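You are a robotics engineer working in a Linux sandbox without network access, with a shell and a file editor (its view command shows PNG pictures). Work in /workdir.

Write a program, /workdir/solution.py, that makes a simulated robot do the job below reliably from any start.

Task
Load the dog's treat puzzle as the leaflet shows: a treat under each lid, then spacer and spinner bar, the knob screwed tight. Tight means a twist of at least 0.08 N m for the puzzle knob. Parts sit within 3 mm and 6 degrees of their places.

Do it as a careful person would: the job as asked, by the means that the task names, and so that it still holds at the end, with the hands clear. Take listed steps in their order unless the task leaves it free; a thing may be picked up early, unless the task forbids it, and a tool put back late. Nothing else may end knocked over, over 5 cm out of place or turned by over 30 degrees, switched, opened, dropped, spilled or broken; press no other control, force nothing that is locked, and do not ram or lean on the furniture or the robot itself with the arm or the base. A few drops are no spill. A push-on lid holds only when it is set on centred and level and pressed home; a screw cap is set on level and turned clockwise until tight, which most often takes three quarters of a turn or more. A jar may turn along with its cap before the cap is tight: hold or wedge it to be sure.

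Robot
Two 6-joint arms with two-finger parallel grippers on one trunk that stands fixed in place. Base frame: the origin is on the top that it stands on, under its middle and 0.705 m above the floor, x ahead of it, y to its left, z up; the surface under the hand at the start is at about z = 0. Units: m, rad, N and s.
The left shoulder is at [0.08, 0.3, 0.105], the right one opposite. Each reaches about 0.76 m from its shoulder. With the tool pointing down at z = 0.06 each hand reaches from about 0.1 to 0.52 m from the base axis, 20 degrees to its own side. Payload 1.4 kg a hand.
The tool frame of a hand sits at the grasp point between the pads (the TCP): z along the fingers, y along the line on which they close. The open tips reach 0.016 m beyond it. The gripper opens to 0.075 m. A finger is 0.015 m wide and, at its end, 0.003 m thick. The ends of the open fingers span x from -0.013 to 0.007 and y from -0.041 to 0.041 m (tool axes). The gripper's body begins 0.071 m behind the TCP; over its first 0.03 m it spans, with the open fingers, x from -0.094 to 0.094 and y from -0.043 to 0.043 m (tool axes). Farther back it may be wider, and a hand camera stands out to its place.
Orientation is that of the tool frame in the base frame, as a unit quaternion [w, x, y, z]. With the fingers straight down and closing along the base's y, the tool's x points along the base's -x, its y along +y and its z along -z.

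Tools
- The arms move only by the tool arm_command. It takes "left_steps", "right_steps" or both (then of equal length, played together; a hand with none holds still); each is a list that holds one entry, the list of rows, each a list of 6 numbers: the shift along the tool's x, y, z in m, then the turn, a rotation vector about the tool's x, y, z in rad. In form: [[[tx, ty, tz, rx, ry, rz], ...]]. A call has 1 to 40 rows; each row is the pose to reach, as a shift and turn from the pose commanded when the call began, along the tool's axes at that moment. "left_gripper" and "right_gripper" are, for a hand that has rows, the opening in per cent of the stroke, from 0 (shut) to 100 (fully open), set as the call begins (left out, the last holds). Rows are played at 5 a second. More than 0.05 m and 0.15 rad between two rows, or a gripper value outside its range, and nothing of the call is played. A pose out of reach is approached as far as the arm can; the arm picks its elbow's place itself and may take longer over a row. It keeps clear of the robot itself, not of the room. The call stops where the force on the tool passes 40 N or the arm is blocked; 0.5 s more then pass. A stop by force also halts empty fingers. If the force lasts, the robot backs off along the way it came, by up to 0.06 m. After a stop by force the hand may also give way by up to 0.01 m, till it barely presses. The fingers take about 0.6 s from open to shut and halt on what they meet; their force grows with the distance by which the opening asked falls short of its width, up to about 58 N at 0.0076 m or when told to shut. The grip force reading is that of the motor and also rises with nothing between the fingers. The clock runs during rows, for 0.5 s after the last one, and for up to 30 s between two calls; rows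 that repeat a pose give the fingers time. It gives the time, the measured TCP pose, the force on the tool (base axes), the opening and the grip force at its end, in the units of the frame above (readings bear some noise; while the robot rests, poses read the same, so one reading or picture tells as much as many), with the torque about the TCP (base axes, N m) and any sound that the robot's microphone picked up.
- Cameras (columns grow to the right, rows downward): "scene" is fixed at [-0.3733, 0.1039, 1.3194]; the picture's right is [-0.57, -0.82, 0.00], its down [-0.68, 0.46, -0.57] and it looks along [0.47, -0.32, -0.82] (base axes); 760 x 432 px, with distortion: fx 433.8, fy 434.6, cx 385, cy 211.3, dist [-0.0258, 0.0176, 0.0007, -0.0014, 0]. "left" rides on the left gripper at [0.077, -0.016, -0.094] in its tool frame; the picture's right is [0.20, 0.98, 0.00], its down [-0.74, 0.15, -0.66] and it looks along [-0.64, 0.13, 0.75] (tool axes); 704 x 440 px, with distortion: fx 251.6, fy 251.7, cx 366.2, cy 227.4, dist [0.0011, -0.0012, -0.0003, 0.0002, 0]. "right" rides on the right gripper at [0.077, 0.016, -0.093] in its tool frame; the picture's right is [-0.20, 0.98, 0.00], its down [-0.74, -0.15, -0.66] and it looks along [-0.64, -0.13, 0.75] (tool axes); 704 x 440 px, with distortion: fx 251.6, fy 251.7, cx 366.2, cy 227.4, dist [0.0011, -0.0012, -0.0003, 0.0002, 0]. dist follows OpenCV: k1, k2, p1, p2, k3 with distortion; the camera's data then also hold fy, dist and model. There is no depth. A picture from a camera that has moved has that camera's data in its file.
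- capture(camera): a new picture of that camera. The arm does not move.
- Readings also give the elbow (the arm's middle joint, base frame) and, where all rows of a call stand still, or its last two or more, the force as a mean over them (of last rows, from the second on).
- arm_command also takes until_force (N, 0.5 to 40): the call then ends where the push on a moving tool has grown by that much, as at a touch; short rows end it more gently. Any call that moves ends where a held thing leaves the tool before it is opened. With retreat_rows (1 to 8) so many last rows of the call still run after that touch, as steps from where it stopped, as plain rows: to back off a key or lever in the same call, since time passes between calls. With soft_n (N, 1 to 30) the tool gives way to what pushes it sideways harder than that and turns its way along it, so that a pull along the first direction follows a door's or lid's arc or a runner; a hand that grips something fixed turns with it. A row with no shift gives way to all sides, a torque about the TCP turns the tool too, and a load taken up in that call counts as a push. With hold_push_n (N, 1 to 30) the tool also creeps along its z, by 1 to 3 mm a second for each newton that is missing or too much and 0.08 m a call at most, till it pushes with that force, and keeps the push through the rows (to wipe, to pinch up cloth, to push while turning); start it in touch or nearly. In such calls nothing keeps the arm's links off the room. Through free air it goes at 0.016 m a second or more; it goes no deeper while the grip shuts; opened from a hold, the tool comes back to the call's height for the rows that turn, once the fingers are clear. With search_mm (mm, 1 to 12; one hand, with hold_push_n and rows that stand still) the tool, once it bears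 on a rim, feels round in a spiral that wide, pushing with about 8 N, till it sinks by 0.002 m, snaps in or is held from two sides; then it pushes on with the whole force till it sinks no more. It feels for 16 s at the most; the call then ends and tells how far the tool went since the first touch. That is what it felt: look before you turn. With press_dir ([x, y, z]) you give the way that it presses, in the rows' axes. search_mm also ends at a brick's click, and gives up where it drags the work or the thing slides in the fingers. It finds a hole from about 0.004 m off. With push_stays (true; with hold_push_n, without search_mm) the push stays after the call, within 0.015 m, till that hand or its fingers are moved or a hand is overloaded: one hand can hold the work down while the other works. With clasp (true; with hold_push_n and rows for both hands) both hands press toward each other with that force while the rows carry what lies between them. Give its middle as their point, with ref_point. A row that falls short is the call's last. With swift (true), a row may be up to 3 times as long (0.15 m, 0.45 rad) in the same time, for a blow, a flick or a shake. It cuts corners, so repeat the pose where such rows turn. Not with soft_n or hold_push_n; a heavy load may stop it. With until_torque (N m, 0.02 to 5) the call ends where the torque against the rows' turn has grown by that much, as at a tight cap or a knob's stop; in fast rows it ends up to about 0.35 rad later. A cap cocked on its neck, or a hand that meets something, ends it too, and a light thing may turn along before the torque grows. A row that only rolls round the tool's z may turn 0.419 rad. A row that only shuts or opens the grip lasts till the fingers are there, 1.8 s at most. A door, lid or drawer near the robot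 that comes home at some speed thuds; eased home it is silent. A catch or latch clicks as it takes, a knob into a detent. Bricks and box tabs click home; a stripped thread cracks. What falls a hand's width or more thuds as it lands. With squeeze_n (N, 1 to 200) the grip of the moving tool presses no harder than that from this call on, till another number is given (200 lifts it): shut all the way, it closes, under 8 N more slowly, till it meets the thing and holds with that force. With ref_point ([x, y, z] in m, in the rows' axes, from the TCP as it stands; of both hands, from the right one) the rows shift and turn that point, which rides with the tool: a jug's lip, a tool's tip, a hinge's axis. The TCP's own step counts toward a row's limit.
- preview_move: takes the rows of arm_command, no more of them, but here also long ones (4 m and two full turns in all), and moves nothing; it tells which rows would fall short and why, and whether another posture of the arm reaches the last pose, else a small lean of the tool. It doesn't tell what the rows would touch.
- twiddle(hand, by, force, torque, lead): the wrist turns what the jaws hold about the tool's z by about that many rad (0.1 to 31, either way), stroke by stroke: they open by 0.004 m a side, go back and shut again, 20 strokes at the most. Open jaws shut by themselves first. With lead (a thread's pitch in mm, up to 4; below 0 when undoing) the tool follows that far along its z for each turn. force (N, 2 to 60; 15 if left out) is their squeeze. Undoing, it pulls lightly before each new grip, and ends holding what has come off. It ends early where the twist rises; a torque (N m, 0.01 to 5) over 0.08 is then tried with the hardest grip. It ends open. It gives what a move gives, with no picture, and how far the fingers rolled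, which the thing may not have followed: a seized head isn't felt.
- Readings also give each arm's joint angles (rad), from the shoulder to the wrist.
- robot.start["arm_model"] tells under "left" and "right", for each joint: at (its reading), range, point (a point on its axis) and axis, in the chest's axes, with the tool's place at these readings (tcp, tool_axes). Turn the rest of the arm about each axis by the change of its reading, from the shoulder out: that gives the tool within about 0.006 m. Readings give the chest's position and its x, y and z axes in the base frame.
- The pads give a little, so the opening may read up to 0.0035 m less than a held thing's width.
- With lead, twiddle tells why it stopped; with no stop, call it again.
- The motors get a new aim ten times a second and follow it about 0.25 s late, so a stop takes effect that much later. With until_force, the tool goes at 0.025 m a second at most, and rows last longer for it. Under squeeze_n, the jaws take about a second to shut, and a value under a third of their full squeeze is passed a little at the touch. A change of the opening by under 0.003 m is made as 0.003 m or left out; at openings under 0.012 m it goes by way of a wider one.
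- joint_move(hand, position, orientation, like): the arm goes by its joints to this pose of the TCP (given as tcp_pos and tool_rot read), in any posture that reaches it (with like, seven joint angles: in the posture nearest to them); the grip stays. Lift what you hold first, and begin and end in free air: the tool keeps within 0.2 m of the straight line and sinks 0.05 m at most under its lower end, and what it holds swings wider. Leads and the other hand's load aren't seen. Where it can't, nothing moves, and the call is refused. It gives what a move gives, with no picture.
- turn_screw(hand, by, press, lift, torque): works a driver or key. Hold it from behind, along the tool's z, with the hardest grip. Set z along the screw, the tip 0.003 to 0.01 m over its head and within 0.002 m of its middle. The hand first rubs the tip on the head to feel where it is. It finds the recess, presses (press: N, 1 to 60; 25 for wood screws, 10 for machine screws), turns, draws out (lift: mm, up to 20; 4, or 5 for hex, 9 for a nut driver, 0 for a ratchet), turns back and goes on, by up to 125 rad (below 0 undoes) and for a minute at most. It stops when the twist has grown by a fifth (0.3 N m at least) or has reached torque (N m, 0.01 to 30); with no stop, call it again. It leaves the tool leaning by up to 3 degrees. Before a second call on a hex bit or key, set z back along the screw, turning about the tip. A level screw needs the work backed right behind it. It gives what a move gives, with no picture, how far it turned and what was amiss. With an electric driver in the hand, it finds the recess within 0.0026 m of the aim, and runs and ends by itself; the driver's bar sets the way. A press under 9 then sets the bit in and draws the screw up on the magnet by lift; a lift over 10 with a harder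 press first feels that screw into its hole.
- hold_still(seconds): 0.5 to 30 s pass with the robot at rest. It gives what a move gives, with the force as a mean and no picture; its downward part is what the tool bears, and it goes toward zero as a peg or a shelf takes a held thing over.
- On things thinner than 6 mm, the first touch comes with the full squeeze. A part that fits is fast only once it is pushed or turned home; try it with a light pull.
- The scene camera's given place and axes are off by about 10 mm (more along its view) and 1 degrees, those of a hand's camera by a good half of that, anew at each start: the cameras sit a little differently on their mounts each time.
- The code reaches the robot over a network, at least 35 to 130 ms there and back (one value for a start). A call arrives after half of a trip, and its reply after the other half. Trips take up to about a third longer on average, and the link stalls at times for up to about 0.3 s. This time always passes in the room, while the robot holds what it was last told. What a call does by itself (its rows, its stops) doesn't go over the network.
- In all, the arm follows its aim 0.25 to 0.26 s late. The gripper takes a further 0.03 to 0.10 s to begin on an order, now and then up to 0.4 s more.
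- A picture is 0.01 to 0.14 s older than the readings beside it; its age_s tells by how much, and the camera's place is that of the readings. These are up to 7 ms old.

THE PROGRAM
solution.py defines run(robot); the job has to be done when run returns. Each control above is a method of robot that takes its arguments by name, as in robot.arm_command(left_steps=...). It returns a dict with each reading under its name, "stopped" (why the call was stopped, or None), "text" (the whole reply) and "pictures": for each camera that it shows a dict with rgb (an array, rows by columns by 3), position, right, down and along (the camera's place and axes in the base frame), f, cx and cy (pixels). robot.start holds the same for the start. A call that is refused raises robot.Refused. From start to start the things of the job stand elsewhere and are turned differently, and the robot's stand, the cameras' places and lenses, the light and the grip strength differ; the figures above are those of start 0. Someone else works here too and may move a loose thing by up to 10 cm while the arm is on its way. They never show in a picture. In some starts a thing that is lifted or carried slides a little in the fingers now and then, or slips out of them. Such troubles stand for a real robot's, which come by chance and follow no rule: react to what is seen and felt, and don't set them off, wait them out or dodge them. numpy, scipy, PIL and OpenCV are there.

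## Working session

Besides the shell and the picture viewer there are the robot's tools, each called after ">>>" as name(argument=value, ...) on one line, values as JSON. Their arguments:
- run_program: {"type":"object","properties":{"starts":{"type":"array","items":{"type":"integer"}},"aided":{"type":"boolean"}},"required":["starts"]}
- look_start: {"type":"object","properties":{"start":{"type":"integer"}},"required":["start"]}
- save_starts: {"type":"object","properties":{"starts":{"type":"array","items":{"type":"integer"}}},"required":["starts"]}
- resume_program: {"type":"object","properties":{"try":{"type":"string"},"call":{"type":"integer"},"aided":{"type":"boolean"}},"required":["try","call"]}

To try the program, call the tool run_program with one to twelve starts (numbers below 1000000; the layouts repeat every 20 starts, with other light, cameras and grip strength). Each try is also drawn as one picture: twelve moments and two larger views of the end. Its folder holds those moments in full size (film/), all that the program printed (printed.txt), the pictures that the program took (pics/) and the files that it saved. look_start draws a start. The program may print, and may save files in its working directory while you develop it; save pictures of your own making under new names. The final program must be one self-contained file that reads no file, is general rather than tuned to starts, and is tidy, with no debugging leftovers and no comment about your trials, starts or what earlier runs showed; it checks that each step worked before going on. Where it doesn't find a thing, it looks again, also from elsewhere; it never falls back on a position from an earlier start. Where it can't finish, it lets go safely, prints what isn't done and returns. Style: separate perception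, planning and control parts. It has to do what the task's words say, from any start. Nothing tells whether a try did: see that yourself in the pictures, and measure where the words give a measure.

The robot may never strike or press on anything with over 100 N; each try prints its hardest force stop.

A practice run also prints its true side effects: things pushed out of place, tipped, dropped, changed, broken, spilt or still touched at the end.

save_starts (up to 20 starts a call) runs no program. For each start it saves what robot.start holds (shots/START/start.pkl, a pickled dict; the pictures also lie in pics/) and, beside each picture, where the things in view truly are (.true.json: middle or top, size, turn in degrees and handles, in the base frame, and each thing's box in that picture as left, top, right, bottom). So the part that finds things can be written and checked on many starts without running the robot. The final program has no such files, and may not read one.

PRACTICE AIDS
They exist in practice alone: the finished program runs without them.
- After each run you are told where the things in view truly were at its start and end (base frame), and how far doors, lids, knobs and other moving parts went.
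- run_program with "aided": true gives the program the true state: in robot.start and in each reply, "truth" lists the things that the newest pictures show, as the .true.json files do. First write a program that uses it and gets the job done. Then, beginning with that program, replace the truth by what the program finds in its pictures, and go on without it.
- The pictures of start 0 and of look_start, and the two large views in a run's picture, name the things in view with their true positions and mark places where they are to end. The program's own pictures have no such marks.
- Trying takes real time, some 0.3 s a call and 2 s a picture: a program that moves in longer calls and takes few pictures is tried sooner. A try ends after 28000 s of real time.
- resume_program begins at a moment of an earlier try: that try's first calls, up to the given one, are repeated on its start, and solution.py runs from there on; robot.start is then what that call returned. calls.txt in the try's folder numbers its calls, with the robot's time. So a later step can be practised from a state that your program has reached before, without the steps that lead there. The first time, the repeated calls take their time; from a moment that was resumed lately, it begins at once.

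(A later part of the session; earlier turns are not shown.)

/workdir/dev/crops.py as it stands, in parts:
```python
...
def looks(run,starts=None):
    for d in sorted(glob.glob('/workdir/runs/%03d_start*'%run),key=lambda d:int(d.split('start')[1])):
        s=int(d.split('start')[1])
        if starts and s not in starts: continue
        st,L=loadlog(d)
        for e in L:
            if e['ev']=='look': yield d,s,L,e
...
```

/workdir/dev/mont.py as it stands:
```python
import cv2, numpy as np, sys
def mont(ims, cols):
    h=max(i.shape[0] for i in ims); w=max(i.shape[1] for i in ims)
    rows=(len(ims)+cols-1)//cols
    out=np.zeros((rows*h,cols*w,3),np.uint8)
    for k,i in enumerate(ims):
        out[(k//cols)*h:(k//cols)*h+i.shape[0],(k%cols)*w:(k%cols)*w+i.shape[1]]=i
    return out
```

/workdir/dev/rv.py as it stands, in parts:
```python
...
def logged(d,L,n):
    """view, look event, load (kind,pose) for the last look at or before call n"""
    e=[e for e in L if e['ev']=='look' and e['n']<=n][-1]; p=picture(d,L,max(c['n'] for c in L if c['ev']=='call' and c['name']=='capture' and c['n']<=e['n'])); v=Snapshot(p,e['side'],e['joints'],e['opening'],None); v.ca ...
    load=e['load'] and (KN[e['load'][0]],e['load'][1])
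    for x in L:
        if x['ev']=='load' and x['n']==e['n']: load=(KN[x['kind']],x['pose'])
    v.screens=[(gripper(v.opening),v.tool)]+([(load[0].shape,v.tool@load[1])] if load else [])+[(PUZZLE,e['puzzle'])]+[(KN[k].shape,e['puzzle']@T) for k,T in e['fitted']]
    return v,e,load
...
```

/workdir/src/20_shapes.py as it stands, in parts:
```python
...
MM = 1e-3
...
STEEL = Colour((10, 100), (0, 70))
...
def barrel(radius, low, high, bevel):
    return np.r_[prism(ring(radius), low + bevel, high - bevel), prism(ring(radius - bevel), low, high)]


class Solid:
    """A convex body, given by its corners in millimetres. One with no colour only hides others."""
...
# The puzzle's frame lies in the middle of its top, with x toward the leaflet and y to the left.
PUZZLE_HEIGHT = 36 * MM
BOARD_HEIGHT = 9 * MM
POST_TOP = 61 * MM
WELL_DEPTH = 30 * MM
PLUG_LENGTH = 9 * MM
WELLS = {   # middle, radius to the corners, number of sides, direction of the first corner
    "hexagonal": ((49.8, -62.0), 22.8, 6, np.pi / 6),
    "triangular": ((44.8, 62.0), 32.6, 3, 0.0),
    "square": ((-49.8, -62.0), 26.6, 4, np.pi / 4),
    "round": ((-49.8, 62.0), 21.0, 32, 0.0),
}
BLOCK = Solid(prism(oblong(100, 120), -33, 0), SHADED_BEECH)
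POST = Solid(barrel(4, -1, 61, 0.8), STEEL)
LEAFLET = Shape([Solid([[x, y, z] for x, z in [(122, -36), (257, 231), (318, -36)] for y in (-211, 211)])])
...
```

```bash
cd /workdir && cat src/70_job.py src/90_dev.py
```

```text
# ----------------------------------------------------------------------------
# Control: the job
# ----------------------------------------------------------------------------

class GiveUp(Exception):
    """The job cannot be finished."""


class Job:
    ATTEMPTS = 10
    # Stations (azimuth, radius, height, lean) from which each hand first looks round, and further ones.
    SURVEY = [(70, 0.22, 0.24, 28), (15, 0.22, 0.24, 28), (-40, 0.22, 0.24, 28),
              (-45, 0.15, 0.14, 4), (15, 0.15, 0.14, 4), (75, 0.15, 0.14, 4)]
    SECOND_SURVEY = [(40, 0.2, 0.26, 34), (-12, 0.2, 0.26, 34), (-62, 0.2, 0.26, 34), (-20, 0.2, 0.18, 12)]

    def __init__(self, robot):
        self.robot, self.scene = robot, Scene(robot.start)
        self.arms = {side: Arm(robot, self.scene.calibration, side) for side in SIDES}
        self.planner = Planner(self.scene, lambda side: self.arms[side].tool)
        self.to_do = leaflet_steps()
        self.busy = None        # the arm that is not parked
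        self.last_seen = {}     # where each kind of part was last had to do with

    # Getting about

    def travel(self, side, tool, opening=None):
        """Bring a hand to a pose by a clear way, after parking the other one."""
        arm = self.arms[side]
        if self.busy not in (None, arm):
            self.park()
        self.busy, arm.trim = arm, np.zeros(6)
        goal = self.scene.calibration.joints(side, tool)
        path = None if np.isnan(goal).any() else self.planner.route(
            side, arm.joints, goal, max(arm.opening, opening or 0.0), arm.load)
        if path is not None:
            arm.follow(path, 0.75 if arm.load else 1.0, **({} if opening is None else arm.fingers(opening)))
        if path is None or pose_gap(arm.tool, tool) > 0.015:
            self.planner.barred.append((side, tool))
            raise Setback("the hand cannot get there")
        return arm

    def park(self):
        self.travel(self.busy.side, self.planner.parked(self.busy.side), FULL_OPENING)
        self.busy = None

    def look(self, arm):
        view = arm.snapshot()
        view.located = self.scene.locate(view)
        arm.trust(view)
        return view

    def look_at(self, point, distance, sides=SIDES):
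        """Go and look at a point; None if no hand can."""
        choice = self.planner.lookout(point, distance, sides)
        return choice and self.look(self.travel(*choice, FULL_OPENING))

    # Finding things

    def draw_in(self):
        """Bring both hands up and in from wherever they start, and park them."""
        for side, arm in self.arms.items():
            x, y, _ = arm.tool[:3, 3] - arm.model.base
            azimuth = np.degrees(np.arctan2(y if side == "left" else -y, x))
            poses = [self.planner.station(side, azimuth, 0.25, 0.2, 20), self.planner.parked(side)]
            arm.sync()
            arm.follow(self.scene.calibration.joints(side, np.array(poses)))

    def survey(self):
        """Look round with both hands: calibrate the cameras and the arms, and find the puzzle and the parts."""
        scene, views = self.scene, []
        for stations in (self.SURVEY, self.SECOND_SURVEY):
            for side in SIDES[::-1]:
                for station in stations:
                    views.append(self.travel(side, self.planner.station(side, *station), FULL_OPENING).snapshot())
                    scene.learn_seat(views[-1])
            if any(scene.find_puzzle(view) for view in sorted(views, key=lambda view: abs(view.eye[1]))):
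                break
        else:
            raise GiveUp("the puzzle is nowhere to be seen")
        unplaced = views
        for _ in range(2):
            unplaced = [view for view in unplaced if not scene.locate(view)]
        for side in SIDES:
            if sum(view.side == side for view in views if view not in unplaced) < 2:
                self.look_at(scene.puzzle[:3, 3], 0.3, [side])
        scene.stage = scene.puzzle
        for view in views:
            scene.aim(view)
            scene.floor.add(view)
        for view in views:
            scene.scan(view)

    def find(self, kind):
        """A loose part of this kind that a close look has shown."""
        scene = self.scene
        grid = apply(scene.stage, at_height(np.mgrid[-0.16:0.25:0.18, -0.45:0.5:0.18].reshape(2, -1).T, -0.02))
        grid = sorted(grid, key=lambda point: gap_xy(point, self.last_seen.get(kind, scene.puzzle[:3, 3])))
        while grid:
            things = [thing for thing in scene.ranked(kind) if thing.looks < 2 and thing.evidence > 0.25]
            for thing in things[:scene.missing[kind]]:
                if thing.seen_in and thing.evidence > SURE:
                    return thing
            if things:
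                things[0].looks += 1
                view = self.look_at(things[0].place, 0.15 + 0.03 * things[0].looks)
            else:
                view = self.look_at(grid.pop(0), 0.27)
            if view:
                scene.scan(view)
        raise GiveUp(f"no {kind.name} is to be found")

    def confirm(self, arm, thing, kinds=KINDS):
        """Look at a part again; it may have been moved meanwhile."""
        view = self.look(arm)
        self.scene.scan(view, kinds)
        if thing.seen_in is not view:
            thing.seen_in = None
            raise Setback(f"the {thing.kind.name} is not where it was")

    # Picking up and setting down

    def pick(self, thing, task):
        """Take a part in hand. Returns the arm and the plan."""
        kind = thing.kind
        self.last_seen[kind] = thing.place
        for looks in range(5):
            plan = self.planner.transfer(thing, task)
            if plan is None:
                thing.seen_in, thing.looks = None, thing.looks + 1
                raise Setback(f"no grasp suits the {kind.name}")
            arm, hover = self.arms[plan.side], backed(plan.tool, APPROACH)
            if looks and pose_gap(hover, arm.tool) < 0.03:
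                break
            self.confirm(self.travel(plan.side, hover, kind.width + GRIP_ROOM), thing)
        else:
            raise Setback(f"the {kind.name} looks different each time")
        arm.glide([hover, plan.tool] if pose_gap(hover, arm.tool) > 6 * MM else [plan.tool], 0.4)
        expected = thing.place
        self.confirm(arm, thing, [kind])
        plan.tool = shifted(plan.tool, thing.place - expected)
        arm.reach(plan.tool, 1.5 * MM, 2)
        if pose_gap(arm.tool, plan.tool) > 8 * MM:
            self.planner.barred.append((arm.side, plan.tool))
            raise Setback(f"the hand does not get to the {kind.name}")
        arm.grip(kind.squeeze)
        self.scene.candidates.remove(thing)
        if not -5 * MM < arm.opening - kind.width < 7 * MM:
            self.scene.mirages.append((kind, thing.place))
            raise Setback(f"the fingers did not close on the {kind.name}")
        held = inverse(arm.tool) @ shifted(plan.part, thing.place - expected)
        held[1, 3] -= apply(held, [kind.hold * UP])[0, 1]
        tilt = 1.0 if tilt_of(thing.pose) < 0.03 else 5.0
        arm.load = Thing(kind, held, spread_of([1.2 * MM, 0.4 * MM, 1.2 * MM], [tilt, tilt, 3.0]))
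        arm.glide([shifted(arm.tool, 4 * MM * UP), backed(arm.tool, APPROACH)], 0.4)
        self.scene.track_load(self.look(arm))
        return arm, plan

    def bring(self, arm, part, tolerance):
        arm.reach(part @ inverse(arm.load.pose), tolerance)

    def release(self, arm, room, rise=3 * MM):
        """Open the fingers by this much and draw back, first straight up."""
        arm.let_go(max(arm.opening, arm.load.kind.width - 1 * MM) + room)
        above = shifted(arm.tool, rise * UP)
        arm.glide([above, backed(above, APPROACH - rise)], 0.4, touching=True)

    def set_down(self, arm, part, level):
        """Put the held part on a flat spot, and see how it has come to lie."""
        kind = arm.load.kind
        self.last_seen[kind] = part[:3, 3]
        self.travel(arm.side, backed(part @ inverse(arm.load.pose), 0.025))
        self.scene.track_load(self.look(arm))
        arm.glide([shifted(part, -2 * MM * UP) @ inverse(arm.load.pose)], 0.2, touching=True)
        self.release(arm, GRIP_ROOM)
        upright = pose(turn_z(yaw_of(part)), np.r_[part[:2, 3], level + kind.foot])
        self.scene.candidates.append(Thing(kind, upright, spread_of(6 * MM, 10.0), upright, 0.5))
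        self.scene.scan(self.look(arm))

    # Fitting a part

    def aimed(self, goal, height):
        return shifted(self.scene.puzzle @ goal, height * UP)

    def line_up(self, arm, goal, height, tolerance):
        """Hold the part at this height over its goal, correcting by sight till it is within the tolerance."""
        for _ in range(5):
            view = self.look(arm)
            if not view.located and not (self.scene.find_puzzle(view) and self.look(arm).located):
                raise Setback("the puzzle is not where it was")
            if not self.scene.track_load(view) and arm.opening < arm.load.kind.width - 5 * MM:
                raise Setback(f"the {arm.load.kind.name} has slipped out")
            miss = step_between(view.tool @ arm.load.pose, self.aimed(goal, height))
            if np.hypot(*miss[:2]) < tolerance and abs(miss[2]) < 2.5 * MM and np.linalg.norm(miss[3:]) < 0.03:
                return
            self.bring(arm, self.aimed(goal, height), 0.7 * tolerance)

    def height_over(self, arm, goal):
        return (arm.tool @ arm.load.pose)[2, 3] - self.aimed(goal, 0.0)[2, 3]

    def lower(self, arm, goal, height, pace=0.12):
        arm.glide([self.aimed(goal, height) @ inverse(arm.load.pose)], pace, touching=True)

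    def drop_in(self, arm, task, goal):
        """Let a treat go as low in its well as the fingers reach."""
        self.line_up(arm, goal, task.entry + 5 * MM, 1.5 * MM)
        sink = self.planner.sink(task, self.aimed(goal, task.release) @ inverse(arm.load.pose), arm.opening + 6 * MM)
        self.lower(arm, goal, task.release - sink, 0.2)
        self.release(arm, 5 * MM, sink + 3 * MM)

    def engage(self, arm, task, goal):
        """Get a part started on the post or in its well."""
        for _ in range(5):
            self.line_up(arm, goal, task.entry + 3.5 * MM, 0.6 * MM if task.entry > PLUG_LENGTH else 0.9 * MM)
            self.lower(arm, goal, task.entry - 9 * MM)
            if self.height_over(arm, goal) < task.entry - 4.5 * MM or task.kind is KNOB:
                return
            self.scene.track_load(self.look(arm))
            arm.glide([shifted(arm.tool, 4 * MM * UP)], 0.2, touching=True)
        raise Setback(f"the {task.name} does not go in")

    def slide_home(self, arm, task, goal):
        self.engage(arm, task, goal)
        self.lower(arm, goal, -2.5 * MM, 0.2)
        self.scene.track_load(self.look(arm))
        self.release(arm, 12 * MM)

    def screw_on(self, arm, task, goal):
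        self.engage(arm, task, goal)
        self.scene.track_load(self.look(arm))
        arm.load, arm.command = None, None
        arm.take(self.robot.twiddle(hand=arm.side, by=20.0, force=15.0, torque=0.13, lead=1.25))
        arm.glide([backed(arm.tool, 0.035)], 0.4, touching=True)

    def install(self, arm, task):
        """Fit the held part in its place, and check that it sits there."""
        scene, kind = self.scene, task.kind
        self.last_seen[kind] = (scene.puzzle @ task.place)[:3, 3]
        goals = shifted(scene.puzzle @ task.place @ symmetries(kind), task.release * UP)
        best = self.planner.best_goal(arm.side, arm.load, goals, task.entry - task.release + 0.015)
        if best is None:
            raise Setback(f"the {kind.name} cannot be fitted as it is held")
        goal = inverse(scene.puzzle) @ shifted(best, -task.release * UP)
        self.travel(arm.side, self.aimed(goal, task.entry + 0.013) @ inverse(arm.load.pose))
        {TREAT: self.drop_in, KNOB: self.screw_on}.get(kind, self.slide_home)(arm, task, goal)
        scene.calibration.loosen_puzzle(0.3 * MM, 0.1)
        match = scene.measure(self.look(arm), kind, goal)
        scene.missing[kind] -= 1
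        if kind is not TREAT:
            scene.fitted.append((kind, goal))

    def recover(self):
        """After a setback, put down what the busy hand still holds and get it into free air."""
        arm = self.busy
        if arm is None:
            return
        if arm.load and arm.opening < arm.load.kind.width - 5 * MM:
            self.last_seen[arm.load.kind], arm.load = arm.tool[:3, 3], None
        if arm.load is None:
            arm.let_go(max(arm.opening, 0.03) + 5 * MM)
        arm.glide([shifted(backed(arm.tool, 0.02), 0.015 * UP)], 0.4, touching=True)
        arm.sync()
        if arm.load:
            self.set_down(arm, *self.planner.put_aside(arm.side, arm.load, arm.tool))

    def do(self, task):
        for _ in range(self.ATTEMPTS):
            try:
                arm, plan = self.pick(self.find(task.kind), task)
                if plan.level is None:
                    return self.install(arm, task)
                self.set_down(arm, plan.goal, plan.level)
            except Setback:
                self.recover()
        raise GiveUp(f"the {task.name} would not go in its place")

    def load_puzzle(self):
        self.draw_in()
        self.survey()
        while self.to_do:
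            self.do(self.to_do[0])
            self.to_do.pop(0)

    def clear_hands(self):
        self.recover()
        if self.busy:
            self.park()


def run(robot):
    job = Job(robot)
    try:
        job.load_puzzle()
    except (GiveUp, Setback, robot.Refused) as reason:
        print(f"Stopped: {reason}. Not done: {', '.join(task.name for task in job.to_do)}.")
    try:
        job.clear_hands()
    except (GiveUp, Setback, robot.Refused) as reason:
        print(f"The hands may not be clear: {reason}.")


# ---- development wrapper (not part of the final program) ----
import pickle, traceback, io, time as _time
ONLY = None
LOG = []
NAMES = {'treat': 'dog treat', 'spacer': 'wooden spacer', 'knob': 'puzzle knob'}
class Rec:
    def __init__(s, robot):
        s.r, s.start, s.Refused, s.n, s.t, s.truth, s.cpu = robot, robot.start, robot.Refused, 0, 0.0, [], _time.process_time()
        s.spent = 0.0
    def __getattr__(s, name):
        def call(**a):
            s.n += 1; s.spent += _time.process_time() - s.cpu
            try: r = getattr(s.r, name)(**a)
            except s.Refused as e:
                say('REFUSED', name, e); LOG.append(dict(ev='refused', n=s.n, name=name, args=a, why=str(e))); raise
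            k = {x: y for x, y in r.items() if x != 'pictures'}
            k['pictures'] = {c: {x: y for x, y in p.items() if x != 'rgb'} for c, p in r.get('pictures', {}).items()}
            LOG.append(dict(ev='call', n=s.n, name=name, args=a, reply=k))
            s.t = r.get('time', s.t)
            if name == 'capture': s.truth = r.get('truth', [])
            if r.get('stopped'): say('STOPPED', name, r['stopped'])
            if name == 'twiddle' or 'search_mm' in a: say(name, r['text'][:420].replace('\n', ' | '))
            s.cpu = _time.process_time()
            return r
        return call
REC = None
def say(*a): print('%3d %3.0fs' % (REC.n, REC.t), *a)
def mm(v): return '[' + ' '.join('%.1f' % (1e3 * x) for x in v) + ']'
def dg(v): return '[' + ' '.join('%.1f' % np.degrees(x) for x in np.atleast_1d(v)) + ']'
def off_truth(kind, frame):
    c = [t for t in REC.truth if t['name'] == NAMES.get(kind.name, kind.name)]
    if not c: return 'no truth'
    t = min(c, key=lambda t: np.linalg.norm(np.array(t['centre']) - frame[:3, 3]))
    return 'err %s yaw %s tilt %.0f/%s' % (mm(frame[:3, 3] - t['centre']), dg(wrap(yaw_of(frame) - np.radians(t['yaw']), 2 * np.pi / kind.turns)) if kind.turns else '-', np.degrees(tilt_of(frame)), round(t.get('tilt', 0)))
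def hook(cls, name, after=None, before=None):
    f = getattr(cls, name, None)
    if f is None: return
    def g(*a, **k):
        if before: before(*a, **k)
        r = f(*a, **k)
        if after: after(r, *a, **k)
        return r
    setattr(cls, name, g)
def _look(v, job, arm, *a, **k):
    v.n = REC.n
    LOG.append(dict(ev='look', n=REC.n, side=arm.side, camera=v.camera, tool=v.tool, joints=v.joints, opening=v.opening, located=v.located, surprise=getattr(job.scene.calibration, 'surprise', 0), puzzle=job.scene.puzzle, trim=arm.trim,
                    load=v.load and (v.load.kind.name, v.load.pose), fitted=[(k.name, p) for k, p in job.scene.fitted], stage=job.scene.stage, truth=REC.truth))
def _track(ok, sc, v, *a, **k):
    LOG.append(dict(ev='load', n=REC.n, ok=ok, kind=v.load.kind.name, pose=v.load.pose, spread=v.load.spread))
    P = inverse(sc.puzzle) @ v.tool @ v.load.pose
    say('  load', ok, 'loc', v.located and round(sc.calibration.surprise), 'hand', mm(v.load.pose[:3, 3]), 'puz', mm(P[:3, 3]), 'tilt', dg(tilt_of(P)), 'w %.1f' % (v.opening * 1e3), off_truth(v.load.kind, v.tool @ v.load.pose))
def _puz(sc):
    t = [t for t in REC.truth if t['name'] == 'treat puzzle']
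    return 'puzzle %s %s' % (mm(sc.puzzle[:3, 3]), dg(yaw_of(sc.puzzle))) + (' true %s %s' % (t[0]['centre'][:2], t[0]['yaw']) if t else '')
def _survey(_, job):
    say('surveyed', _puz(job.scene))
    for k in KINDS: say('   ', k.name, [(mm(t.place), round(float(t.evidence), 2)) for t in job.scene.ranked(k)[:job.scene.missing[k] + 1]])
def _setback(s, *a): Exception.__init__(s, *a); say('SETBACK', *a)
def _follow(_, arm, path, *a, **k):
    goal = np.atleast_2d(path)[-1]
    LOG.append(dict(ev='follow', n=REC.n, side=arm.side, goal=goal, got=arm.joints, angles=arm.angles, leads=arm.leads.copy(), touching=k.get('touching', False)))
def _transfer(p, pl, th, task):
    say('  plan', p and (p.side, round(float(p.cost), 1), 'lean', dg(np.arccos(min(1, -p.tool[2, 2]))), 'relay' if p.level is not None else ''), mm(th.place), 'ev %.2f' % th.evidence, off_truth(th.kind, th.pose))
def _measure(m, sc, v, kind, place, *a):
    say('  measured', kind.name, 'sup %.2f share %.2f' % (m.support, m.share), mm(step_between(place, m.pose)[:3]), dg(step_between(place, m.pose)[3:]), off_truth(kind, sc.puzzle @ m.pose), _puz(sc))
hook(Job, 'look', _look); hook(Scene, 'track_load', _track); hook(Job, 'survey', _survey); hook(Arm, 'follow', _follow); hook(Planner, 'transfer', _transfer); hook(Scene, 'measure', _measure)
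hook(Job, 'do', before=lambda job, task: say('== TASK', task.name))
hook(Arm, 'grip', lambda _, arm, *a: say('  grip w %.1f f %.1f' % (arm.opening * 1e3, arm.reply[arm.side + '_finger_force'])))
hook(Job, 'lower', lambda _, job, arm, goal, h, *a, **k: say('  lowered to %.1f of %.1f' % (1e3 * job.height_over(arm, goal), 1e3 * h), 'F', arm.reply[arm.side + '_wrist_force']))
hook(Job, 'look_at', before=lambda job, p, d, *a: say('  look_at', mm(p), d))
hook(Job, 'set_down', before=lambda job, arm, p, l: say('  set_down', mm(p[:3, 3]), dg(tilt_of(p))))
Setback.__init__ = _setback
Job.ATTEMPTS = 4
_do = Job.do
def _try_do(job, task):
    if REC.t > 750: return say('OUT OF TIME', task.name)
    try: _do(job, task)
    except GiveUp as e: say('GAVE UP', e)
Job.do = _try_do
_run, _steps = run, leaflet_steps
def leaflet_steps(): return [t for t in _steps() if ONLY is None or any(o in t.name for o in ONLY)]
def run(robot):
    global REC
    REC = Rec(robot)
    try: _run(REC)
    except Exception: print(traceback.format_exc())
    say('END compute %.0f s' % REC.spent)
    start = {k: v for k, v in robot.start.items() if k != 'pictures'}
    start['pictures'] = {c: {x: y for x, y in p.items() if x != 'rgb'} for c, p in robot.start['pictures'].items()}
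    pickle.dump((start, LOG), open('log.pkl', 'wb'))
    print(' ' * 1500)
```

```bash
cd /workdir && ls dev runs | head -80; cat dev/lib.py dev/rv.py dev/crops.py dev/bas.py; cat dev/build.sh
```

```text
dev:
an1.py
an2.py
an3.py
an4.py
an5.py
an6.py
an7.py
an8.py
ba.py
ba6.py
bas.py
build.sh
cal4.py
crops.py
det4.py
ex1.py
ex2.py
ex3.py
ex4.py
fake.py
geo.py
kin.py
layouts.json
lib.py
mont.py
obs.pkl
obs5.pkl
plan20.py
rv.py
show.py
src_v0
sv4.py

runs:
002_start0
003_start1
003_start2
003_start7
004_start0
004_start1
004_start10
004_start12
004_start13
004_start16
004_start18
004_start3
004_start4
004_start5
004_start6
004_start9
005_start0
006_start0
006_start1
006_start10
006_start13
006_start14
006_start3
006_start5
006_start7
import sys,glob,pickle,json,time
sys.path.insert(0,'/workdir/dev')
from mont import mont
for f in sorted(glob.glob('/workdir/src/[0-8]*.py')): exec(compile(open(f).read(),f,'exec'))
np.set_printoptions(linewidth=200,suppress=True,precision=2)
def start_of(s): return pickle.load(open(f'/workdir/shots/{s%20}/start.pkl','rb'))
def load4(s):
    L,_=pickle.load(open(f'/workdir/runs/004_start{s}/log.pkl','rb'))
    for e in L: e['pic']['rgb']=cv2.imdecode(e['pic']['rgb'],1)
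    return L
S4=[0,1,3,4,5,6,9,10,12,13,16,18]
def draw(view,rgb,items,scale=1,box=None):
    im=cv2.resize(rgb[...,::-1],None,fx=scale,fy=scale,interpolation=cv2.INTER_CUBIC)
    for it in items:
        shape,frame=it[:2]; col=it[2] if len(it)>2 else (0,255,0)
        c=Contour(view,shape,frame)
        for p in (c.pixels+0.5)*scale-0.5: cv2.circle(im,(int(round(p[0]*16)),int(round(p[1]*16))),10 if scale<2 else 16,col,-1,cv2.LINE_AA,4)
    if box is not None:
        x0,y0,w,h=[int(b*scale) for b in box]; im=cv2.copyMakeBorder(im,2000,2000,2000,2000,0)[2000+y0:2000+y0+h,2000+x0:2000+x0+w].copy()
    return im
def label(im,t):
    cv2.putText(im,str(t),(3,14),0,0.45,(0,0,0),3); cv2.putText(im,str(t),(3,14),0,0.45,(0,255,255),1); return im
def save(ims,cols,name='a'): cv2.imwrite(f'/workdir/view/{name}.png',mont(ims,cols))
def read_tool(r,side):
    q=r[side+'_tool_rot']; return pose(Rotation.from_quat([q[1],q[2],q[3],q[0]]).as_matrix(),r[side+'_tcp_pos'])
BYNAME={'dog treat':TREAT,'wooden spacer':SPACER,'spinner bar':BAR,'puzzle knob':KNOB,**{k.name:k for k in LIDS.values()}}
import os
if os.path.exists('/workdir/view/a.png') and not os.environ.get('KEEP'): os.remove('/workdir/view/a.png')
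"""view logged looks: rv.py RUNDIR n1 n2 ... [-z zoom]"""
from lib import *
import os
KN={k.name:k for k in KINDS}
def rundir(d):
    return d if d.startswith('/') else glob.glob('/workdir/runs/%s'%(d if 'start' in d else '%03d_start%s'%(int(d.split(':')[0]),d.split(':')[1])))[0]
def loadlog(d):
    start,L=pickle.load(open(rundir(d)+'/log.pkl','rb')); return start,L
def picture(d,L,n):
    c=[e for e in L if e['ev']=='call' and e['n']==n][0]; side=c['args']['camera']; p=dict(c['reply']['pictures'][side])
    k=sum(e['ev']=='call' and e['name']=='capture' and e['n']<n for e in L); f=picfiles(rundir(d))[k]; assert side in f
    p['rgb']=np.ascontiguousarray(cv2.imread(f)[...,::-1]); return p
@lru_cache(None)
def picfiles(d): return sorted([f for f in glob.glob(d+'/pics/*.png') if '/000_' not in f],key=lambda f:int(f.split('/')[-1].split('_')[0]))
def logged(d,L,n):
    """view, look event, load (kind,pose) for the last look at or before call n"""
    e=[e for e in L if e['ev']=='look' and e['n']<=n][-1]; p=picture(d,L,max(c['n'] for c in L if c['ev']=='call' and c['name']=='capture' and c['n']<=e['n'])); v=Snapshot(p,e['side'],e['joints'],e['opening'],None); v.camera,v.tool,v.rgb=e['camera'],e['tool'],p['rgb']
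    load=e['load'] and (KN[e['load'][0]],e['load'][1])
    for x in L:
        if x['ev']=='load' and x['n']==e['n']: load=(KN[x['kind']],x['pose'])
    v.screens=[(gripper(v.opening),v.tool)]+([(load[0].shape,v.tool@load[1])] if load else [])+[(PUZZLE,e['puzzle'])]+[(KN[k].shape,e['puzzle']@T) for k,T in e['fitted']]
    return v,e,load
if __name__=='__main__':
    a=sys.argv[1:]; z=1; raw='-r' in a; a=[x for x in a if x!='-r']
    if '-z' in a: i=a.index('-z'); z=float(a[i+1]); del a[i:i+2]
    ims=[]
    for x in a:
        if not x.isdigit(): d=x; start,L=loadlog(d); continue
        v,e,load=logged(d,L,int(x)); items=[] if raw else [(s,T,(0,255,0) if s is not (load and load[0].shape) else (255,0,255)) for s,T in v.screens]
        box=None
        if z>1: c=v.project(apply(v.tool,[[0,0,.02]]))[0]; box=(c[0]-250/z,c[1]-220/z,500/z,400/z)
        ims.append(label(draw(v,v.rgb,items,z,box),'%s #%d %s'%(d[-12:],e['n'],e['located'])))
    save(ims,2 if z==1 else 3)
"""crops.py name run [n] : close crops of a thing (by truth) across starts"""
from rv import *
def looks(run,starts=None):
    for d in sorted(glob.glob('/workdir/runs/%03d_start*'%run),key=lambda d:int(d.split('start')[1])):
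        s=int(d.split('start')[1])
        if starts and s not in starts: continue
        st,L=loadlog(d)
        for e in L:
            if e['ev']=='look': yield d,s,L,e
if __name__=='__main__':
    name=sys.argv[1]; run=int(sys.argv[2]); N=int(sys.argv[3]); dmax=float(sys.argv[4]); half=float(sys.argv[5]); held=sys.argv[6] if len(sys.argv)>6 else ''
    C=[]
    for d,s,L,e in looks(run):
        for t in e['truth']:
            if t['name']==name and np.linalg.norm(e['camera'][:3,3]-t['centre'])<dmax and (not held or (held=='h')==bool(e['load'] and name.endswith(e['load'][0]))): C.append((d,s,L,e,t))
    ims=[]
    for i in np.linspace(0,len(C)-1,min(N,len(C))).astype(int):
        d,s,L,e,t=C[i]; v,e,load=logged(d,L,e['n']); c=v.project(np.array([t['centre']]))[0]; r=half*MM*252/((np.array(t['centre'])-v.eye)@v.camera[:3,2]); z=140/r
        g=float(os.environ.get('G',1)); rgb=((v.rgb/255.)**g*255).astype(np.uint8)
        M=np.array([[z,0,140-z*c[0]],[0,z,140-z*c[1]]]); ims.append(label(cv2.warpAffine(rgb[...,::-1],M,(280,280),flags=cv2.INTER_CUBIC),'%d #%d t%d'%(s,e['n'],t.get('tilt',0))))
    save(ims,5); print(len(C))
from lib import *
def sdist(view,shape,frame,px,owner):
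    out=np.zeros(len(px)); pieces=[p for p in shape.solids+shape.rims if p.colour]
    for i,p in enumerate(pieces):
        m=owner==i
        if not m.any(): continue
        c=p.corners if isinstance(p,Solid) else p.edges[:,0]
        P=apply(frame,c)
        if ((P-view.eye)@view.camera[:3,2]).min()<.02 and isinstance(p,Solid):
            E=np.concatenate(np.linspace(*apply(frame,p.edges.reshape(-1,3)).reshape(-1,2,3).transpose(1,0,2),30)); P=E[(E-view.eye)@view.camera[:3,2]>.02]
        loc=(P-view.eye)@view.camera[:3,:3]; eq=ConvexHull(loc[:,:2]/loc[:,2:]*view.focal+view.centre).equations
        d=(px[m]@eq[:,:2].T+eq[:,2]).max(1)
        out[m]=-d if isinstance(p,Rim) and p.hole else d
    return out
def bundle(make,g,sd,obs,its=5,reach=4,verbose=False,bias=.25):
    """obs: dicts views=[(view,arg)], start, spread, [floor: level]; pose is added"""
    g=np.array(g,float); g0=g.copy(); n=len(g); sd=np.broadcast_to(sd,n)*1.
    for it in range(its):
        H=np.diag(sd**-2.); b=(g-g0)/sd**2; R=[]; cache={}
        for o in obs:
          views=o.get('views') or [(o['view'],o.get('arg'))]; m=6+len(views)
          App=np.eye(m)/bias**2; App[:6,:6]=np.linalg.inv(o['spread']); Agp=np.zeros((n,m)); bp=np.zeros(m); used=0
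          for j,(v,a) in enumerate(views):
            if a not in cache: cache[a]=[make(g,a)]+[make(g+np.eye(n)[i]*0.02,a) for i in range(n)]
            sh=cache[a]
            if 'pose' not in o: o['pose']=fit(v,sh[0],o["start"],o["spread"]).pose
            c=Contour(v,sh[0],o["pose"])
            if len(c.points)<10: continue
            rr=max(2,reach*(1-it/its)); off,mer=c.edges(v,rr); k=np.argmax(mer*np.exp(-(off/rr)**2),1); i=np.arange(len(k)); off,mer=off[i,k],mer[i,k]; ok=mer>0.3
            if ok.sum()<10: continue
            px=(c.pixels+off[:,None]*c.normals)[ok]; ow=c.owner[ok]
            r=sdist(v,sh[0],o['pose'],px,ow); Jg=np.array([(sdist(v,s,o['pose'],px,ow)-r)/0.02 for s in sh[1:]]).T; Jp=np.zeros((len(r),m)); Jp[:,:6]=-c.motion[ok]; Jp[:,6+j]=-1
            w=1/(1+(r/(rr/3))**2)/0.5**2*(np.abs(r-off[ok])<.7)
            App+=Jp.T@(Jp*w[:,None]); Agp+=Jg.T@(Jp*w[:,None]); bp+=Jp.T@(w*r); used+=1
            H+=Jg.T@(Jg*w[:,None]); b+=Jg.T@(w*r); R+=list(r); o['res']=np.median(abs(r))
          if used:
            bp[:6]+=np.linalg.inv(o['spread'])@step_between(o['start'],o['pose'])
            K=Agp@np.linalg.inv(App); H-=K@Agp.T; b-=K@bp; o['sol']=(App,Agp,bp)
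        d=-np.linalg.solve(H,b); g+=d
        for o in obs:
            if 'sol' in o: App,Agp,bp=o.pop('sol'); st=-np.linalg.solve(App,bp+Agp.T@d); o['pose']=nudged(o['pose'],st[:6]); o['bias']=st[6:]
        if verbose or it==its-1: print(it,len(R),'med %.3f'%np.median(np.abs(R)),g,'bias %.2f'%np.mean(np.concatenate([o['bias'] for o in obs if 'bias' in o])))
    return g
#!/bin/sh
cd /workdir
if [ "$1" = final ]; then cat src/[0-8]*.py > solution.py; else cat src/[0-8]*.py src/90_dev.py > solution.py; fi
python -c "import ast;ast.parse(open('/workdir/solution.py').read())" && wc -l solution.py
```

```bash
cd /workdir && cat dev/ba6.py; cat dev/fake.py
```

```text
from crops import *
from bas import *
def small(v):
    v.rgb=None; v.tones=v.tones.astype(np.float32); return v
if __name__=='__main__':
    obs=[]; rng=np.random.default_rng(0)
    for d,s,L,e in looks(6):
        if e['located'] and np.linalg.norm(e['camera'][:3,3]-e['puzzle'][:3,3])<.22 and len(e['fitted'])<2 and rng.random()<.4:
            v,e,load=logged(d,L,e['n']); v.screens=[x for x in v.screens if x[0] is not PUZZLE]; obs.append(dict(view=small(v),start=e['puzzle'],spread=spread_of(1.5*MM,.4),s=s))
    print(len(obs))
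    def make(g,a):
        rims=[Rim(g[3*i:3*i+2]+ring(g[3*i+2],*w[2:]),0,BEECH) for i,w in enumerate(WELLS.values())]
        return Shape([Solid(prism(oblong(100,120),g[12],0),SHADED_BEECH),Solid(prism(ring(g[13])+g[16:18],-1,46),STEEL),Solid(barrel(g[14],45,g[15],.8)+[*g[16:18],0],STEEL)],[PUZZLE.rims[0]]+rims)
    g0=[x for w in WELLS.values() for x in (*w[0],w[1])]+[-33,4,4,60,0,0]
    g=bundle(make,g0,2,obs,its=4,reach=3)
    sh=make(g,None); R=[]
    for o in obs:
        v=o['view']; c=Contour(v,sh,o['pose']); off,mer=c.edges(v,2); k=np.argmax(mer*np.exp(-(off/2)**2),1); i=np.arange(len(k)); off,mer=off[i,k],mer[i,k]
        a,b=v.colours(c.pixels-2.5*c.normals)[:,0],v.colours(c.pixels+2.5*c.normals)[:,0]; ok=(mer>.5)&(abs(off)<1.5)
        R.append(np.c_[c.owner,a-b,off,np.full(len(off),o['s'])][ok])
    R=np.concatenate(R)
    for own in range(8):
        r=R[R[:,0]==own]; print(own,[(lo,len(r[(r[:,1]>lo)&(r[:,1]<=lo+15)]),round(float(np.median(r[(r[:,1]>lo)&(r[:,1]<=lo+15),2])),2)) for lo in range(-45,75,15) if ((r[:,1]>lo)&(r[:,1]<=lo+15)).sum()>30])
    for s in np.unique(R[:,3]): r=R[(R[:,3]==s)&(R[:,0]>=4)]; print(s,'holes %.2f'%np.median(r[:,2]),end='; ')
"""crude offline stand-in for the robot, to catch Python bugs"""
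from plan20 import *
def lab2rgb(sat,hue,L):
    k=(L+16)/100; lab=np.array([[[L,sat*k*np.cos(np.radians(hue)),sat*k*np.sin(np.radians(hue))]]],np.float32)
    return np.clip(cv2.cvtColor(lab,cv2.COLOR_Lab2RGB)[0,0],0,1)
PAINT={BEECH:lab2rgb(38,86,78),DOWEL:lab2rgb(40,82,72),RED:lab2rgb(85,31,48),BLUE:lab2rgb(70,-79,42),GREEN:lab2rgb(62,145,55),YELLOW:lab2rgb(70,94,80),
 ORANGE:lab2rgb(70,62,65),BROWN:lab2rgb(56,42,35),BLACK:lab2rgb(2,0,15),GREY:lab2rgb(2,0,25),STEEL:lab2rgb(3,0,60),WHITE:lab2rgb(2,0,85),TABLE:lab2rgb(50,60,58),None:lab2rgb(3,0,30)}
class Refused(Exception): pass
class Fake:
    Refused=Refused
    def __init__(s,start,slip=0,move=0):
        s.rng=np.random.default_rng(start); s.start=dict(start_of(start)); s.puzzle,s.boards,things=layout(start)
        s.things=[dict(kind=k,pose=T,held=None) for k,T in things]; s.t=0; s.n=0; s.slip=slip; s.move=move
        s.cal=Calibration(s.start); s.cal.state=s.rng.normal(size=42)*np.sqrt(np.diag(s.cal.spread))*0.8
        s.cmd={k:tool_reading(s.start,k) for k in SIDES}; s.q={k:s.cal.arms[k].solve(s.cmd[k]) for k in SIDES}; s.open={k:.075 for k in SIDES}
        s.leaf=s.puzzle.copy(); s.cpu=time.process_time(); s.compute=0; s.npic=0
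    def tool(s,k): return s.cal.tool(k,s.q[k])
    def pose_of(s,th): return th['pose'] if th['held'] is None else s.tool(th['held'])@th['pose']
    def tick(s):
        d=time.process_time()-s.cpu; s.compute+=d; s.t+=min(d,30)+.1; s.n+=1
    def reply(s,stopped=None):
        r=dict(stopped=stopped,text='',time=s.t,pictures={},truth=s.truth())
        for k in SIDES:
            T=s.cal.arms[k].forward(s.q[k]); x,y,z,w=Rotation.from_matrix(T[:3,:3]).as_quat()
            r.update({k+'_tcp_pos':np.round(T[:3,3],4),k+'_tool_rot':np.round([w,x,y,z],3),k+'_gripper_width':s.open[k],k+'_finger_force':5.,k+'_wrist_force':np.zeros(3),k+'_wrist_torque':np.zeros(3),k+'_joint angles':np.insert(s.q[k],2,0)})
        s.cpu=time.process_time(); return r
    def truth(s):
        inv={v:k for k,v in BYNAME.items()}; out=[dict(name='treat puzzle',centre=list(s.puzzle[:2,3])+[.049],yaw=0,tilt=0)]
        for th in s.things:
            T=s.pose_of(th); out.append(dict(name=inv[th['kind']],centre=list(T[:3,3]),yaw=np.degrees(yaw_of(T)),tilt=np.degrees(tilt_of(T))))
        return out
    def floor(s,p): return .009*any(np.all(abs(p[:2]-b[:2])<[.17,.1225]) for b in s.boards)
    def rest_z(s,th,T):
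        k=th['kind']; L=inverse(s.puzzle)@T; p=L[:3,3]
        if np.any(abs(p[:2])>[.1,.12]): return s.floor(T[:3,3])+k.foot
        for task in leaflet_steps():
            if task.kind is k:
                d=gap_xy(p,task.place[:3,3]); tol=.008 if k is TREAT else .0017 if k in LIDS.values() else .0011
                if d<tol: return .036+task.place[2,3]+(task.entry if k is KNOB else 0)
                if d<.012 and k not in (TREAT,KNOB): return .036+task.place[2,3]+task.entry
        return .036+k.foot
    def go(s,k,T):
        s.cmd[k]=T; q=s.cal.arms[k].solve(T)
        if np.isnan(q).any(): return
        D=Arm.FRICTION*.9; new=np.clip(s.q[k],q-D,q+D); old=s.q[k]; s.q[k]=new
        for th in s.things:
            if th['held']==k:
                P=s.pose_of(th)
                if tilt_of(P)<.2:
                    low=s.rest_z(th,P); was=(s.cal.tool(k,old)@th['pose'])[2,3]
                    if P[2,3]<low and was>low-.002: s.q[k]=s.cal.joints(k,shifted(s.tool(k),(low-P[2,3])*UP))
    def drop(s,th):
        T=s.pose_of(th); th['held']=None; T=pose(turn_z(yaw_of(T)) if tilt_of(T)<1 else np.eye(3),T[:3,3].copy()); T[2,3]=s.rest_z(th,T); th['pose']=T
    def fingers(s,k,w):
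        held=[t for t in s.things if t['held']==k]
        if held:
            if w>held[0]['kind'].width: s.drop(held[0]); s.open[k]=w
            return
        for th in s.things:
            L=inverse(s.tool(k))@th['pose']; g=apply(L,[th['kind'].hold*UP])[0]
            if th['held'] is None and w<th['kind'].width<s.open[k]+.002 and abs(g[0])<.012 and abs(g[1])<s.open[k]/2 and -.01<g[2]<.024:
                L[1,3]-=g[1]; th['pose'],th['held']=L,k; s.open[k]=th['kind'].width-.001; return
        s.open[k]=w
    def arm_command(s,**a):
        s.tick(); stopped=None
        for k in SIDES:
            if k+'_steps' not in a: continue
            rows=np.array(a[k+'_steps'][0]); assert 1<=len(rows)<=40 and np.isfinite(rows).all(); json.dumps(a)
            Ts=pose(turn(rows[:,3:]),rows[:,:3])
            for A,B in zip([np.eye(4),*Ts],Ts):
                d=np.linalg.norm(step_between(A,B).reshape(2,3),axis=1)
                if d[0]>.05 or d[1]>.15: raise Refused('row too long %s'%d)
            if k+'_gripper' in a: s.fingers(k,a[k+'_gripper']*.00075)
            for T in s.cmd[k]@Ts:
                s.go(k,T); s.t+=.2
                for th in s.things:
                    if th['held']==k and s.rng.random()<s.slip/60 and s.tool(k)[2,3]>.06:
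                        s.drop(th); s.open[k]=0.; stopped='the held thing left the tool'; print('   FAKE slip',th['kind'].name,th['pose'][:3,3])
                if stopped: break
            s.q[k]=s.q[k]+s.rng.normal(size=6)*.0007*(np.abs(rows).max()>0)
            if s.rng.random()<s.move/40:
                c=[t for t in s.things if t['held'] is None and np.any(abs(t['pose'][:2,3]-s.puzzle[:2,3])>[.11,.13])]
                if c:
                    th=min(c,key=lambda t:gap_xy(t['pose'][:3,3],s.tool(k)[:3,3])); T=shifted(th['pose'],np.r_[s.rng.uniform(-.07,.07,2),0])
                    if np.any(abs(T[:2,3]-s.puzzle[:2,3])>[.15,.17]) and s.tool(k)[2,3]>.08: th['pose']=T; s.drop(th); print('   FAKE moved',th['kind'].name)
        s.t+=.5; return s.reply(stopped)
    def joint_move(s,hand,position,orientation,like=None):
        s.tick(); w,x,y,z=orientation; s.go(hand,pose(Rotation.from_quat([x,y,z,w]).as_matrix(),position)); s.t+=1.2; return s.reply()
    def hold_still(s,seconds): s.tick(); s.t+=seconds; return s.reply()
    def preview_move(s,**a): s.tick(); r=s.reply(); r['text']='every row is in reach'; return r
    def twiddle(s,hand,by,**a):
        s.tick(); s.t+=20
        for th in s.things:
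            if th['held']==hand or (th['kind'] is KNOB and gap_xy(th['pose'][:3,3],s.tool(hand)[:3,3])<.01):
                s.drop(th)
                if gap_xy(th['pose'][:3,3],s.puzzle[:3,3])<.002: th['pose'][2,3]=.036+.056
        s.open[hand]=.036; r=s.reply(); r['text']='twiddle: the twist rose'; return r
    def capture(s,camera):
        s.tick(); k=camera; p=dict(s.start['pictures'][k]); T=s.cal.arms[k].forward(s.q[k])@s.cal.seats[k]; s.npic+=1
        p.update(position=T[:3,3],right=T[:3,0],down=T[:3,1],along=T[:3,2],rgb=s.render(k,p)); out=dict(pictures={k:p},truth=s.truth()); cv2.imwrite('pics/%03d_%s.png'%(s.n,k),p['rgb'][...,::-1]); s.cpu=time.process_time(); return out
    def render(s,k,p):
        C=s.cal.camera(k,s.q[k]); H,W=p['rgb'].shape[:2]; v,u=np.mgrid[:H,:W]
        rays=(np.dstack([(u-p['cx'])/p['f'],(v-p['cy'])/p['fy'],np.ones((H,W))])@C[:3,:3].T).astype(np.float32); eye=C[:3,3]
        z=np.where(rays[...,2]<-1e-3,-eye[2]/np.minimum(rays[...,2],-1e-3),9.); hit=eye+rays*z[...,None]
        im=(PAINT[TABLE]*(1+.05*np.sin(hit[...,:1]*300)*np.sin(hit[...,1:2]*20))).astype(np.float32); im[z>=9]=.5
        items=[(Solid(prism(oblong(170,122.5),0,9),WHITE),pose(pos=b),None) for b in s.boards]+[(Solid(LEAFLET.corners/MM,WHITE),s.leaf,None),(BLOCK,s.puzzle,None),(POST,s.puzzle,None)]
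        items+=[(so,s.pose_of(th),th['kind']) for th in s.things for so in th['kind'].shape.solids]+[(so,s.tool(k),None) for so in gripper(round(s.open[k],3)).solids[:4]]+[(so,np.eye(4),None) for so in STAND]
        def cast(so,e,r):
            a=so.planes@np.r_[e,1]; b=r@so.planes[:,:3].T.astype(np.float32); t=-a.astype(np.float32)/np.where(abs(b)<1e-9,1e-9,b)
            tin=np.where(b<0,t,-1); tout=np.where(b<0,99,t); return tin.max(-1),tout.min(-1),tin.argmax(-1),tout.argmin(-1)
        for so,T,kind in items:
            c=apply(inverse(C)@T,so.corners)
            if c[:,2].max()<.01: continue
            if c[:,2].min()>.005:
                px=c[:,:2]/c[:,2:]*p['f']+[p['cx'],p['cy']]; lo=np.clip(px.min(0)-2,0,[W,H]).astype(int); hi=np.clip(px.max(0)+2,0,[W,H]).astype(int)
            else: lo,hi=(0,0),(W,H)
            w=np.s_[lo[1]:hi[1],lo[0]:hi[0]]
            if rays[w].size==0: continue
            e=apply(inverse(T),[eye])[0]; r=rays[w]@T[:3,:3].astype(np.float32); tin,tout,f,_=cast(so,e,r); m=(tin<tout)&(tin>0)&(tin<z[w])
            col=PAINT[BEECH if so is BLOCK else so.colour]*(.82+.18*(so.planes[:,:3]@T[:3,:3].T@unit([-.3,.4,1])))[f][...,None]; loc=e+r*tin[...,None]
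            if so is BLOCK:
                for task in leaflet_steps()[:4]:
                    mm=m&(loc[...,2]>-1e-4)&(gap_xy(loc,task.place[:3,3])<.04); mm[mm]=task.cavity.distance(loc[mm])<0
                    _,o,_,_=cast(task.cavity,e,r[mm]); tin[mm]=np.minimum(o,(-.03-e[2])/r[mm][:,2]); col[mm]*=.5
            if kind in (SPACER,BAR): col[(np.hypot(loc[...,0],loc[...,1])<.0045)]*=.4
            im[w][m]=col[m]; z[w][m]=tin[m]
        return np.clip(cv2.GaussianBlur(im,(0,0),.7)*255+s.rng.normal(size=im.shape)*1.5,0,255).astype(np.uint8)
if __name__=='__main__':
    import os
    exec(compile(open('/workdir/src/90_dev.py').read(),'/workdir/src/90_dev.py','exec')); os.makedirs('/tmp/fake%s/pics'%sys.argv[1],exist_ok=True); os.chdir('/tmp/fake%s'%sys.argv[1])
    r=Fake(int(sys.argv[1]),*map(float,sys.argv[2:])); t0=time.time(); run(r)
    print('sim %.0f s, compute %.0f s, calls %d, pics %d, real %.0f'%(r.t,r.compute,r.n,r.npic,time.time()-t0))
    for th in r.things: T=inverse(r.puzzle)@r.pose_of(th); print(th['kind'].name,T[:3,3]*1e3,'yaw %.0f'%np.degrees(yaw_of(T)),end='; ')
```

```bash
cd /workdir && python - <<'E'
import re
p='src/20_shapes.py'; s=open(p).read()
s=s.replace("PUZZLE_HEIGHT = 36 * MM","PUZZLE_HEIGHT = 37 * MM").replace("POST_TOP = 61 * MM","POST_TOP = 60 * MM").replace("PLUG_LENGTH = 9 * MM","PLUG_LENGTH = 8 * MM")
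s=s.replace('((49.8, -62.0), 22.8, 6','((50.0, -62.0), 23.1, 6').replace('((44.8, 62.0), 32.6, 3','((45.0, 62.0), 33.0, 3').replace('((-49.8, -62.0), 26.6, 4','((-50.0, -62.0), 26.9, 4').replace('((-49.8, 62.0), 21.0, 32','((-50.0, 62.0), 21.1, 32')
s=s.replace("POST = Solid(barrel(4, -1, 61, 0.8), STEEL)","POST = Solid(barrel(3.9, -1, 60.5, 1.0), STEEL)")
open(p,'w').write(s)
E
cd dev && G=0.6 python crops.py "puzzle knob" 6 20 0.2 26
```

```text
128
```

View /workdir/view/a.png

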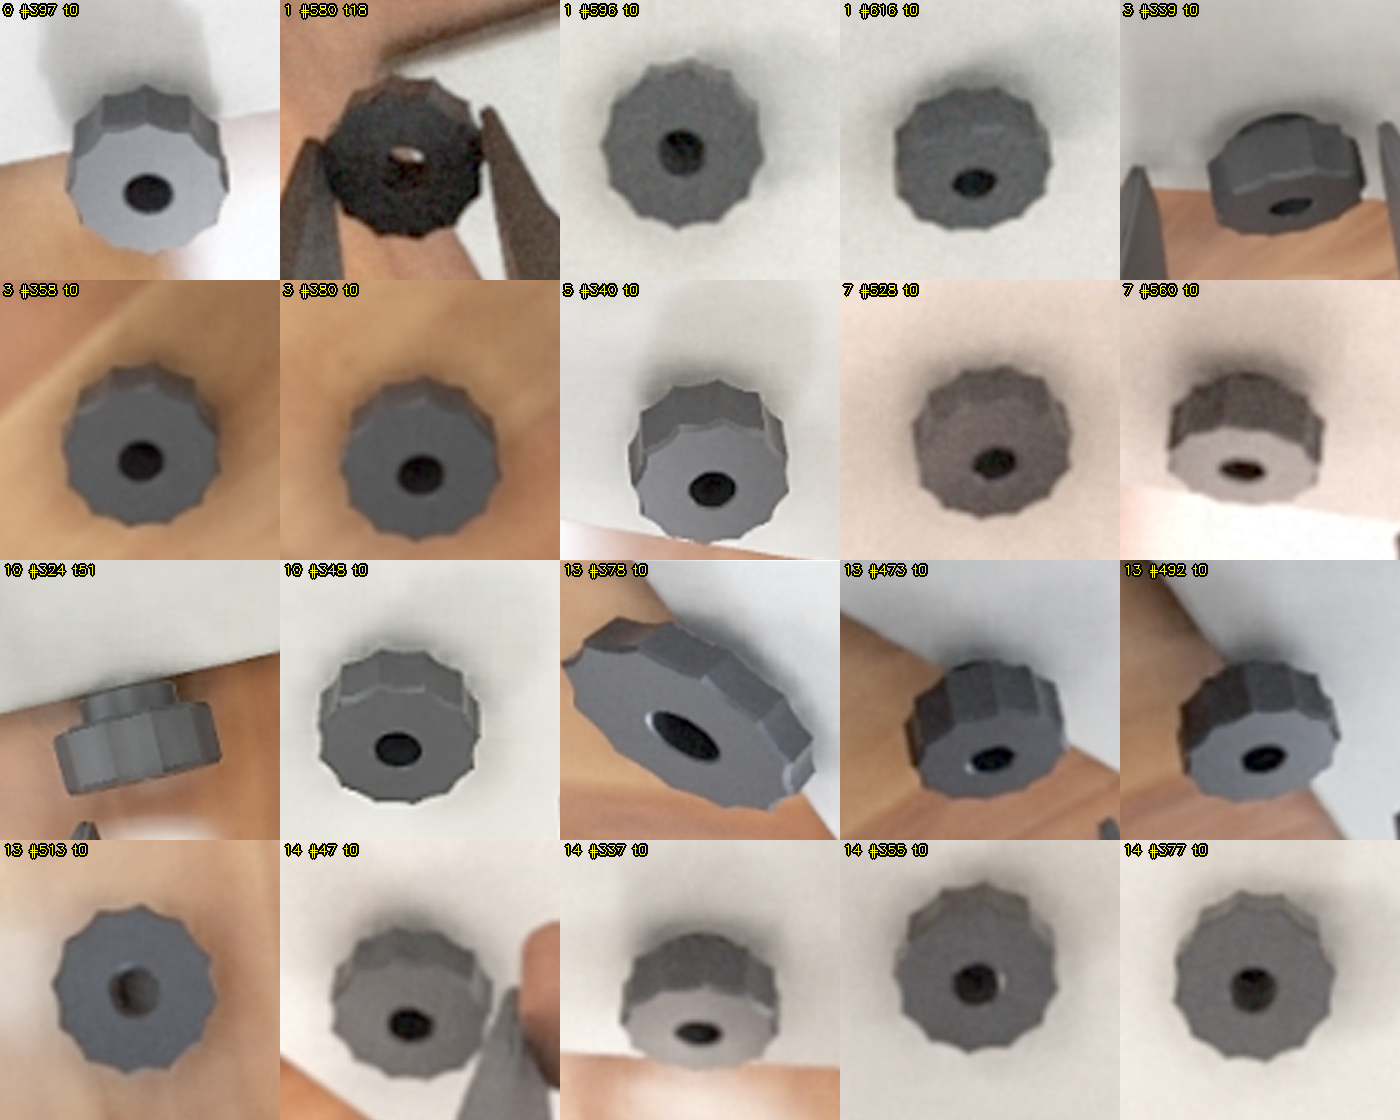

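```bash
cd /workdir/dev && cat > ba7.py <<'E'
from crops import *
from bas import *
import collections
def small(v):
    v.rgb=None; return v
def gather(name,dmax,N,held=False,tiltmax=1):
    C=[]
    for d,s,L,e in looks(6):
        for t in e['truth']:
            h=bool(e['load'] and name.endswith(e['load'][0]) and np.linalg.norm(e['tool'][:3,3]-t['centre'])<.03)
            if t['name']==name and np.linalg.norm(e['camera'][:3,3]-t['centre'])<dmax and h==held and t.get('tilt',0)<=tiltmax and (held or t['centre'][2]<.04): C.append((d,s,L,e,t))
    for i in np.linspace(0,len(C)-1,min(N,len(C))).astype(int):
        d,s,L,e,t=C[i]; v,e,load=logged(d,L,e['n'])
        if held: v.screens=[v.screens[0]]+v.screens[2:]
        tp=[x for x in e['truth'] if x['name']=='treat puzzle']
        off=np.r_[e['puzzle'][:2,3]-tp[0]['centre'][:2],-.001] if tp else np.zeros(3)
        yield v,e,t,off,s,load
if __name__=='__main__':
    S=collections.defaultdict(collections.Counter)
    for d,s,L,e in looks(6):
        for t in e['truth']:
            if t.get('tilt',0)==0: S[t['name']][(tuple(t['size']),t['centre'][2])]+=1
    for k,v in S.items(): print(k,v.most_common(5))
    print(t)
E
python ba7.py; G=0.8 python crops.py "spinner bar" 6 15 0.16 95
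```

```text
89Traceback (most recent call last):
  File "/workdir/dev/ba7.py", line 22, in <module>
    if t.get('tilt',0)==0: S[t['name']][(tuple(t['size']),t['centre'][2])]+=1
                                               ~^^^^^^^^
KeyError: 'size'
```

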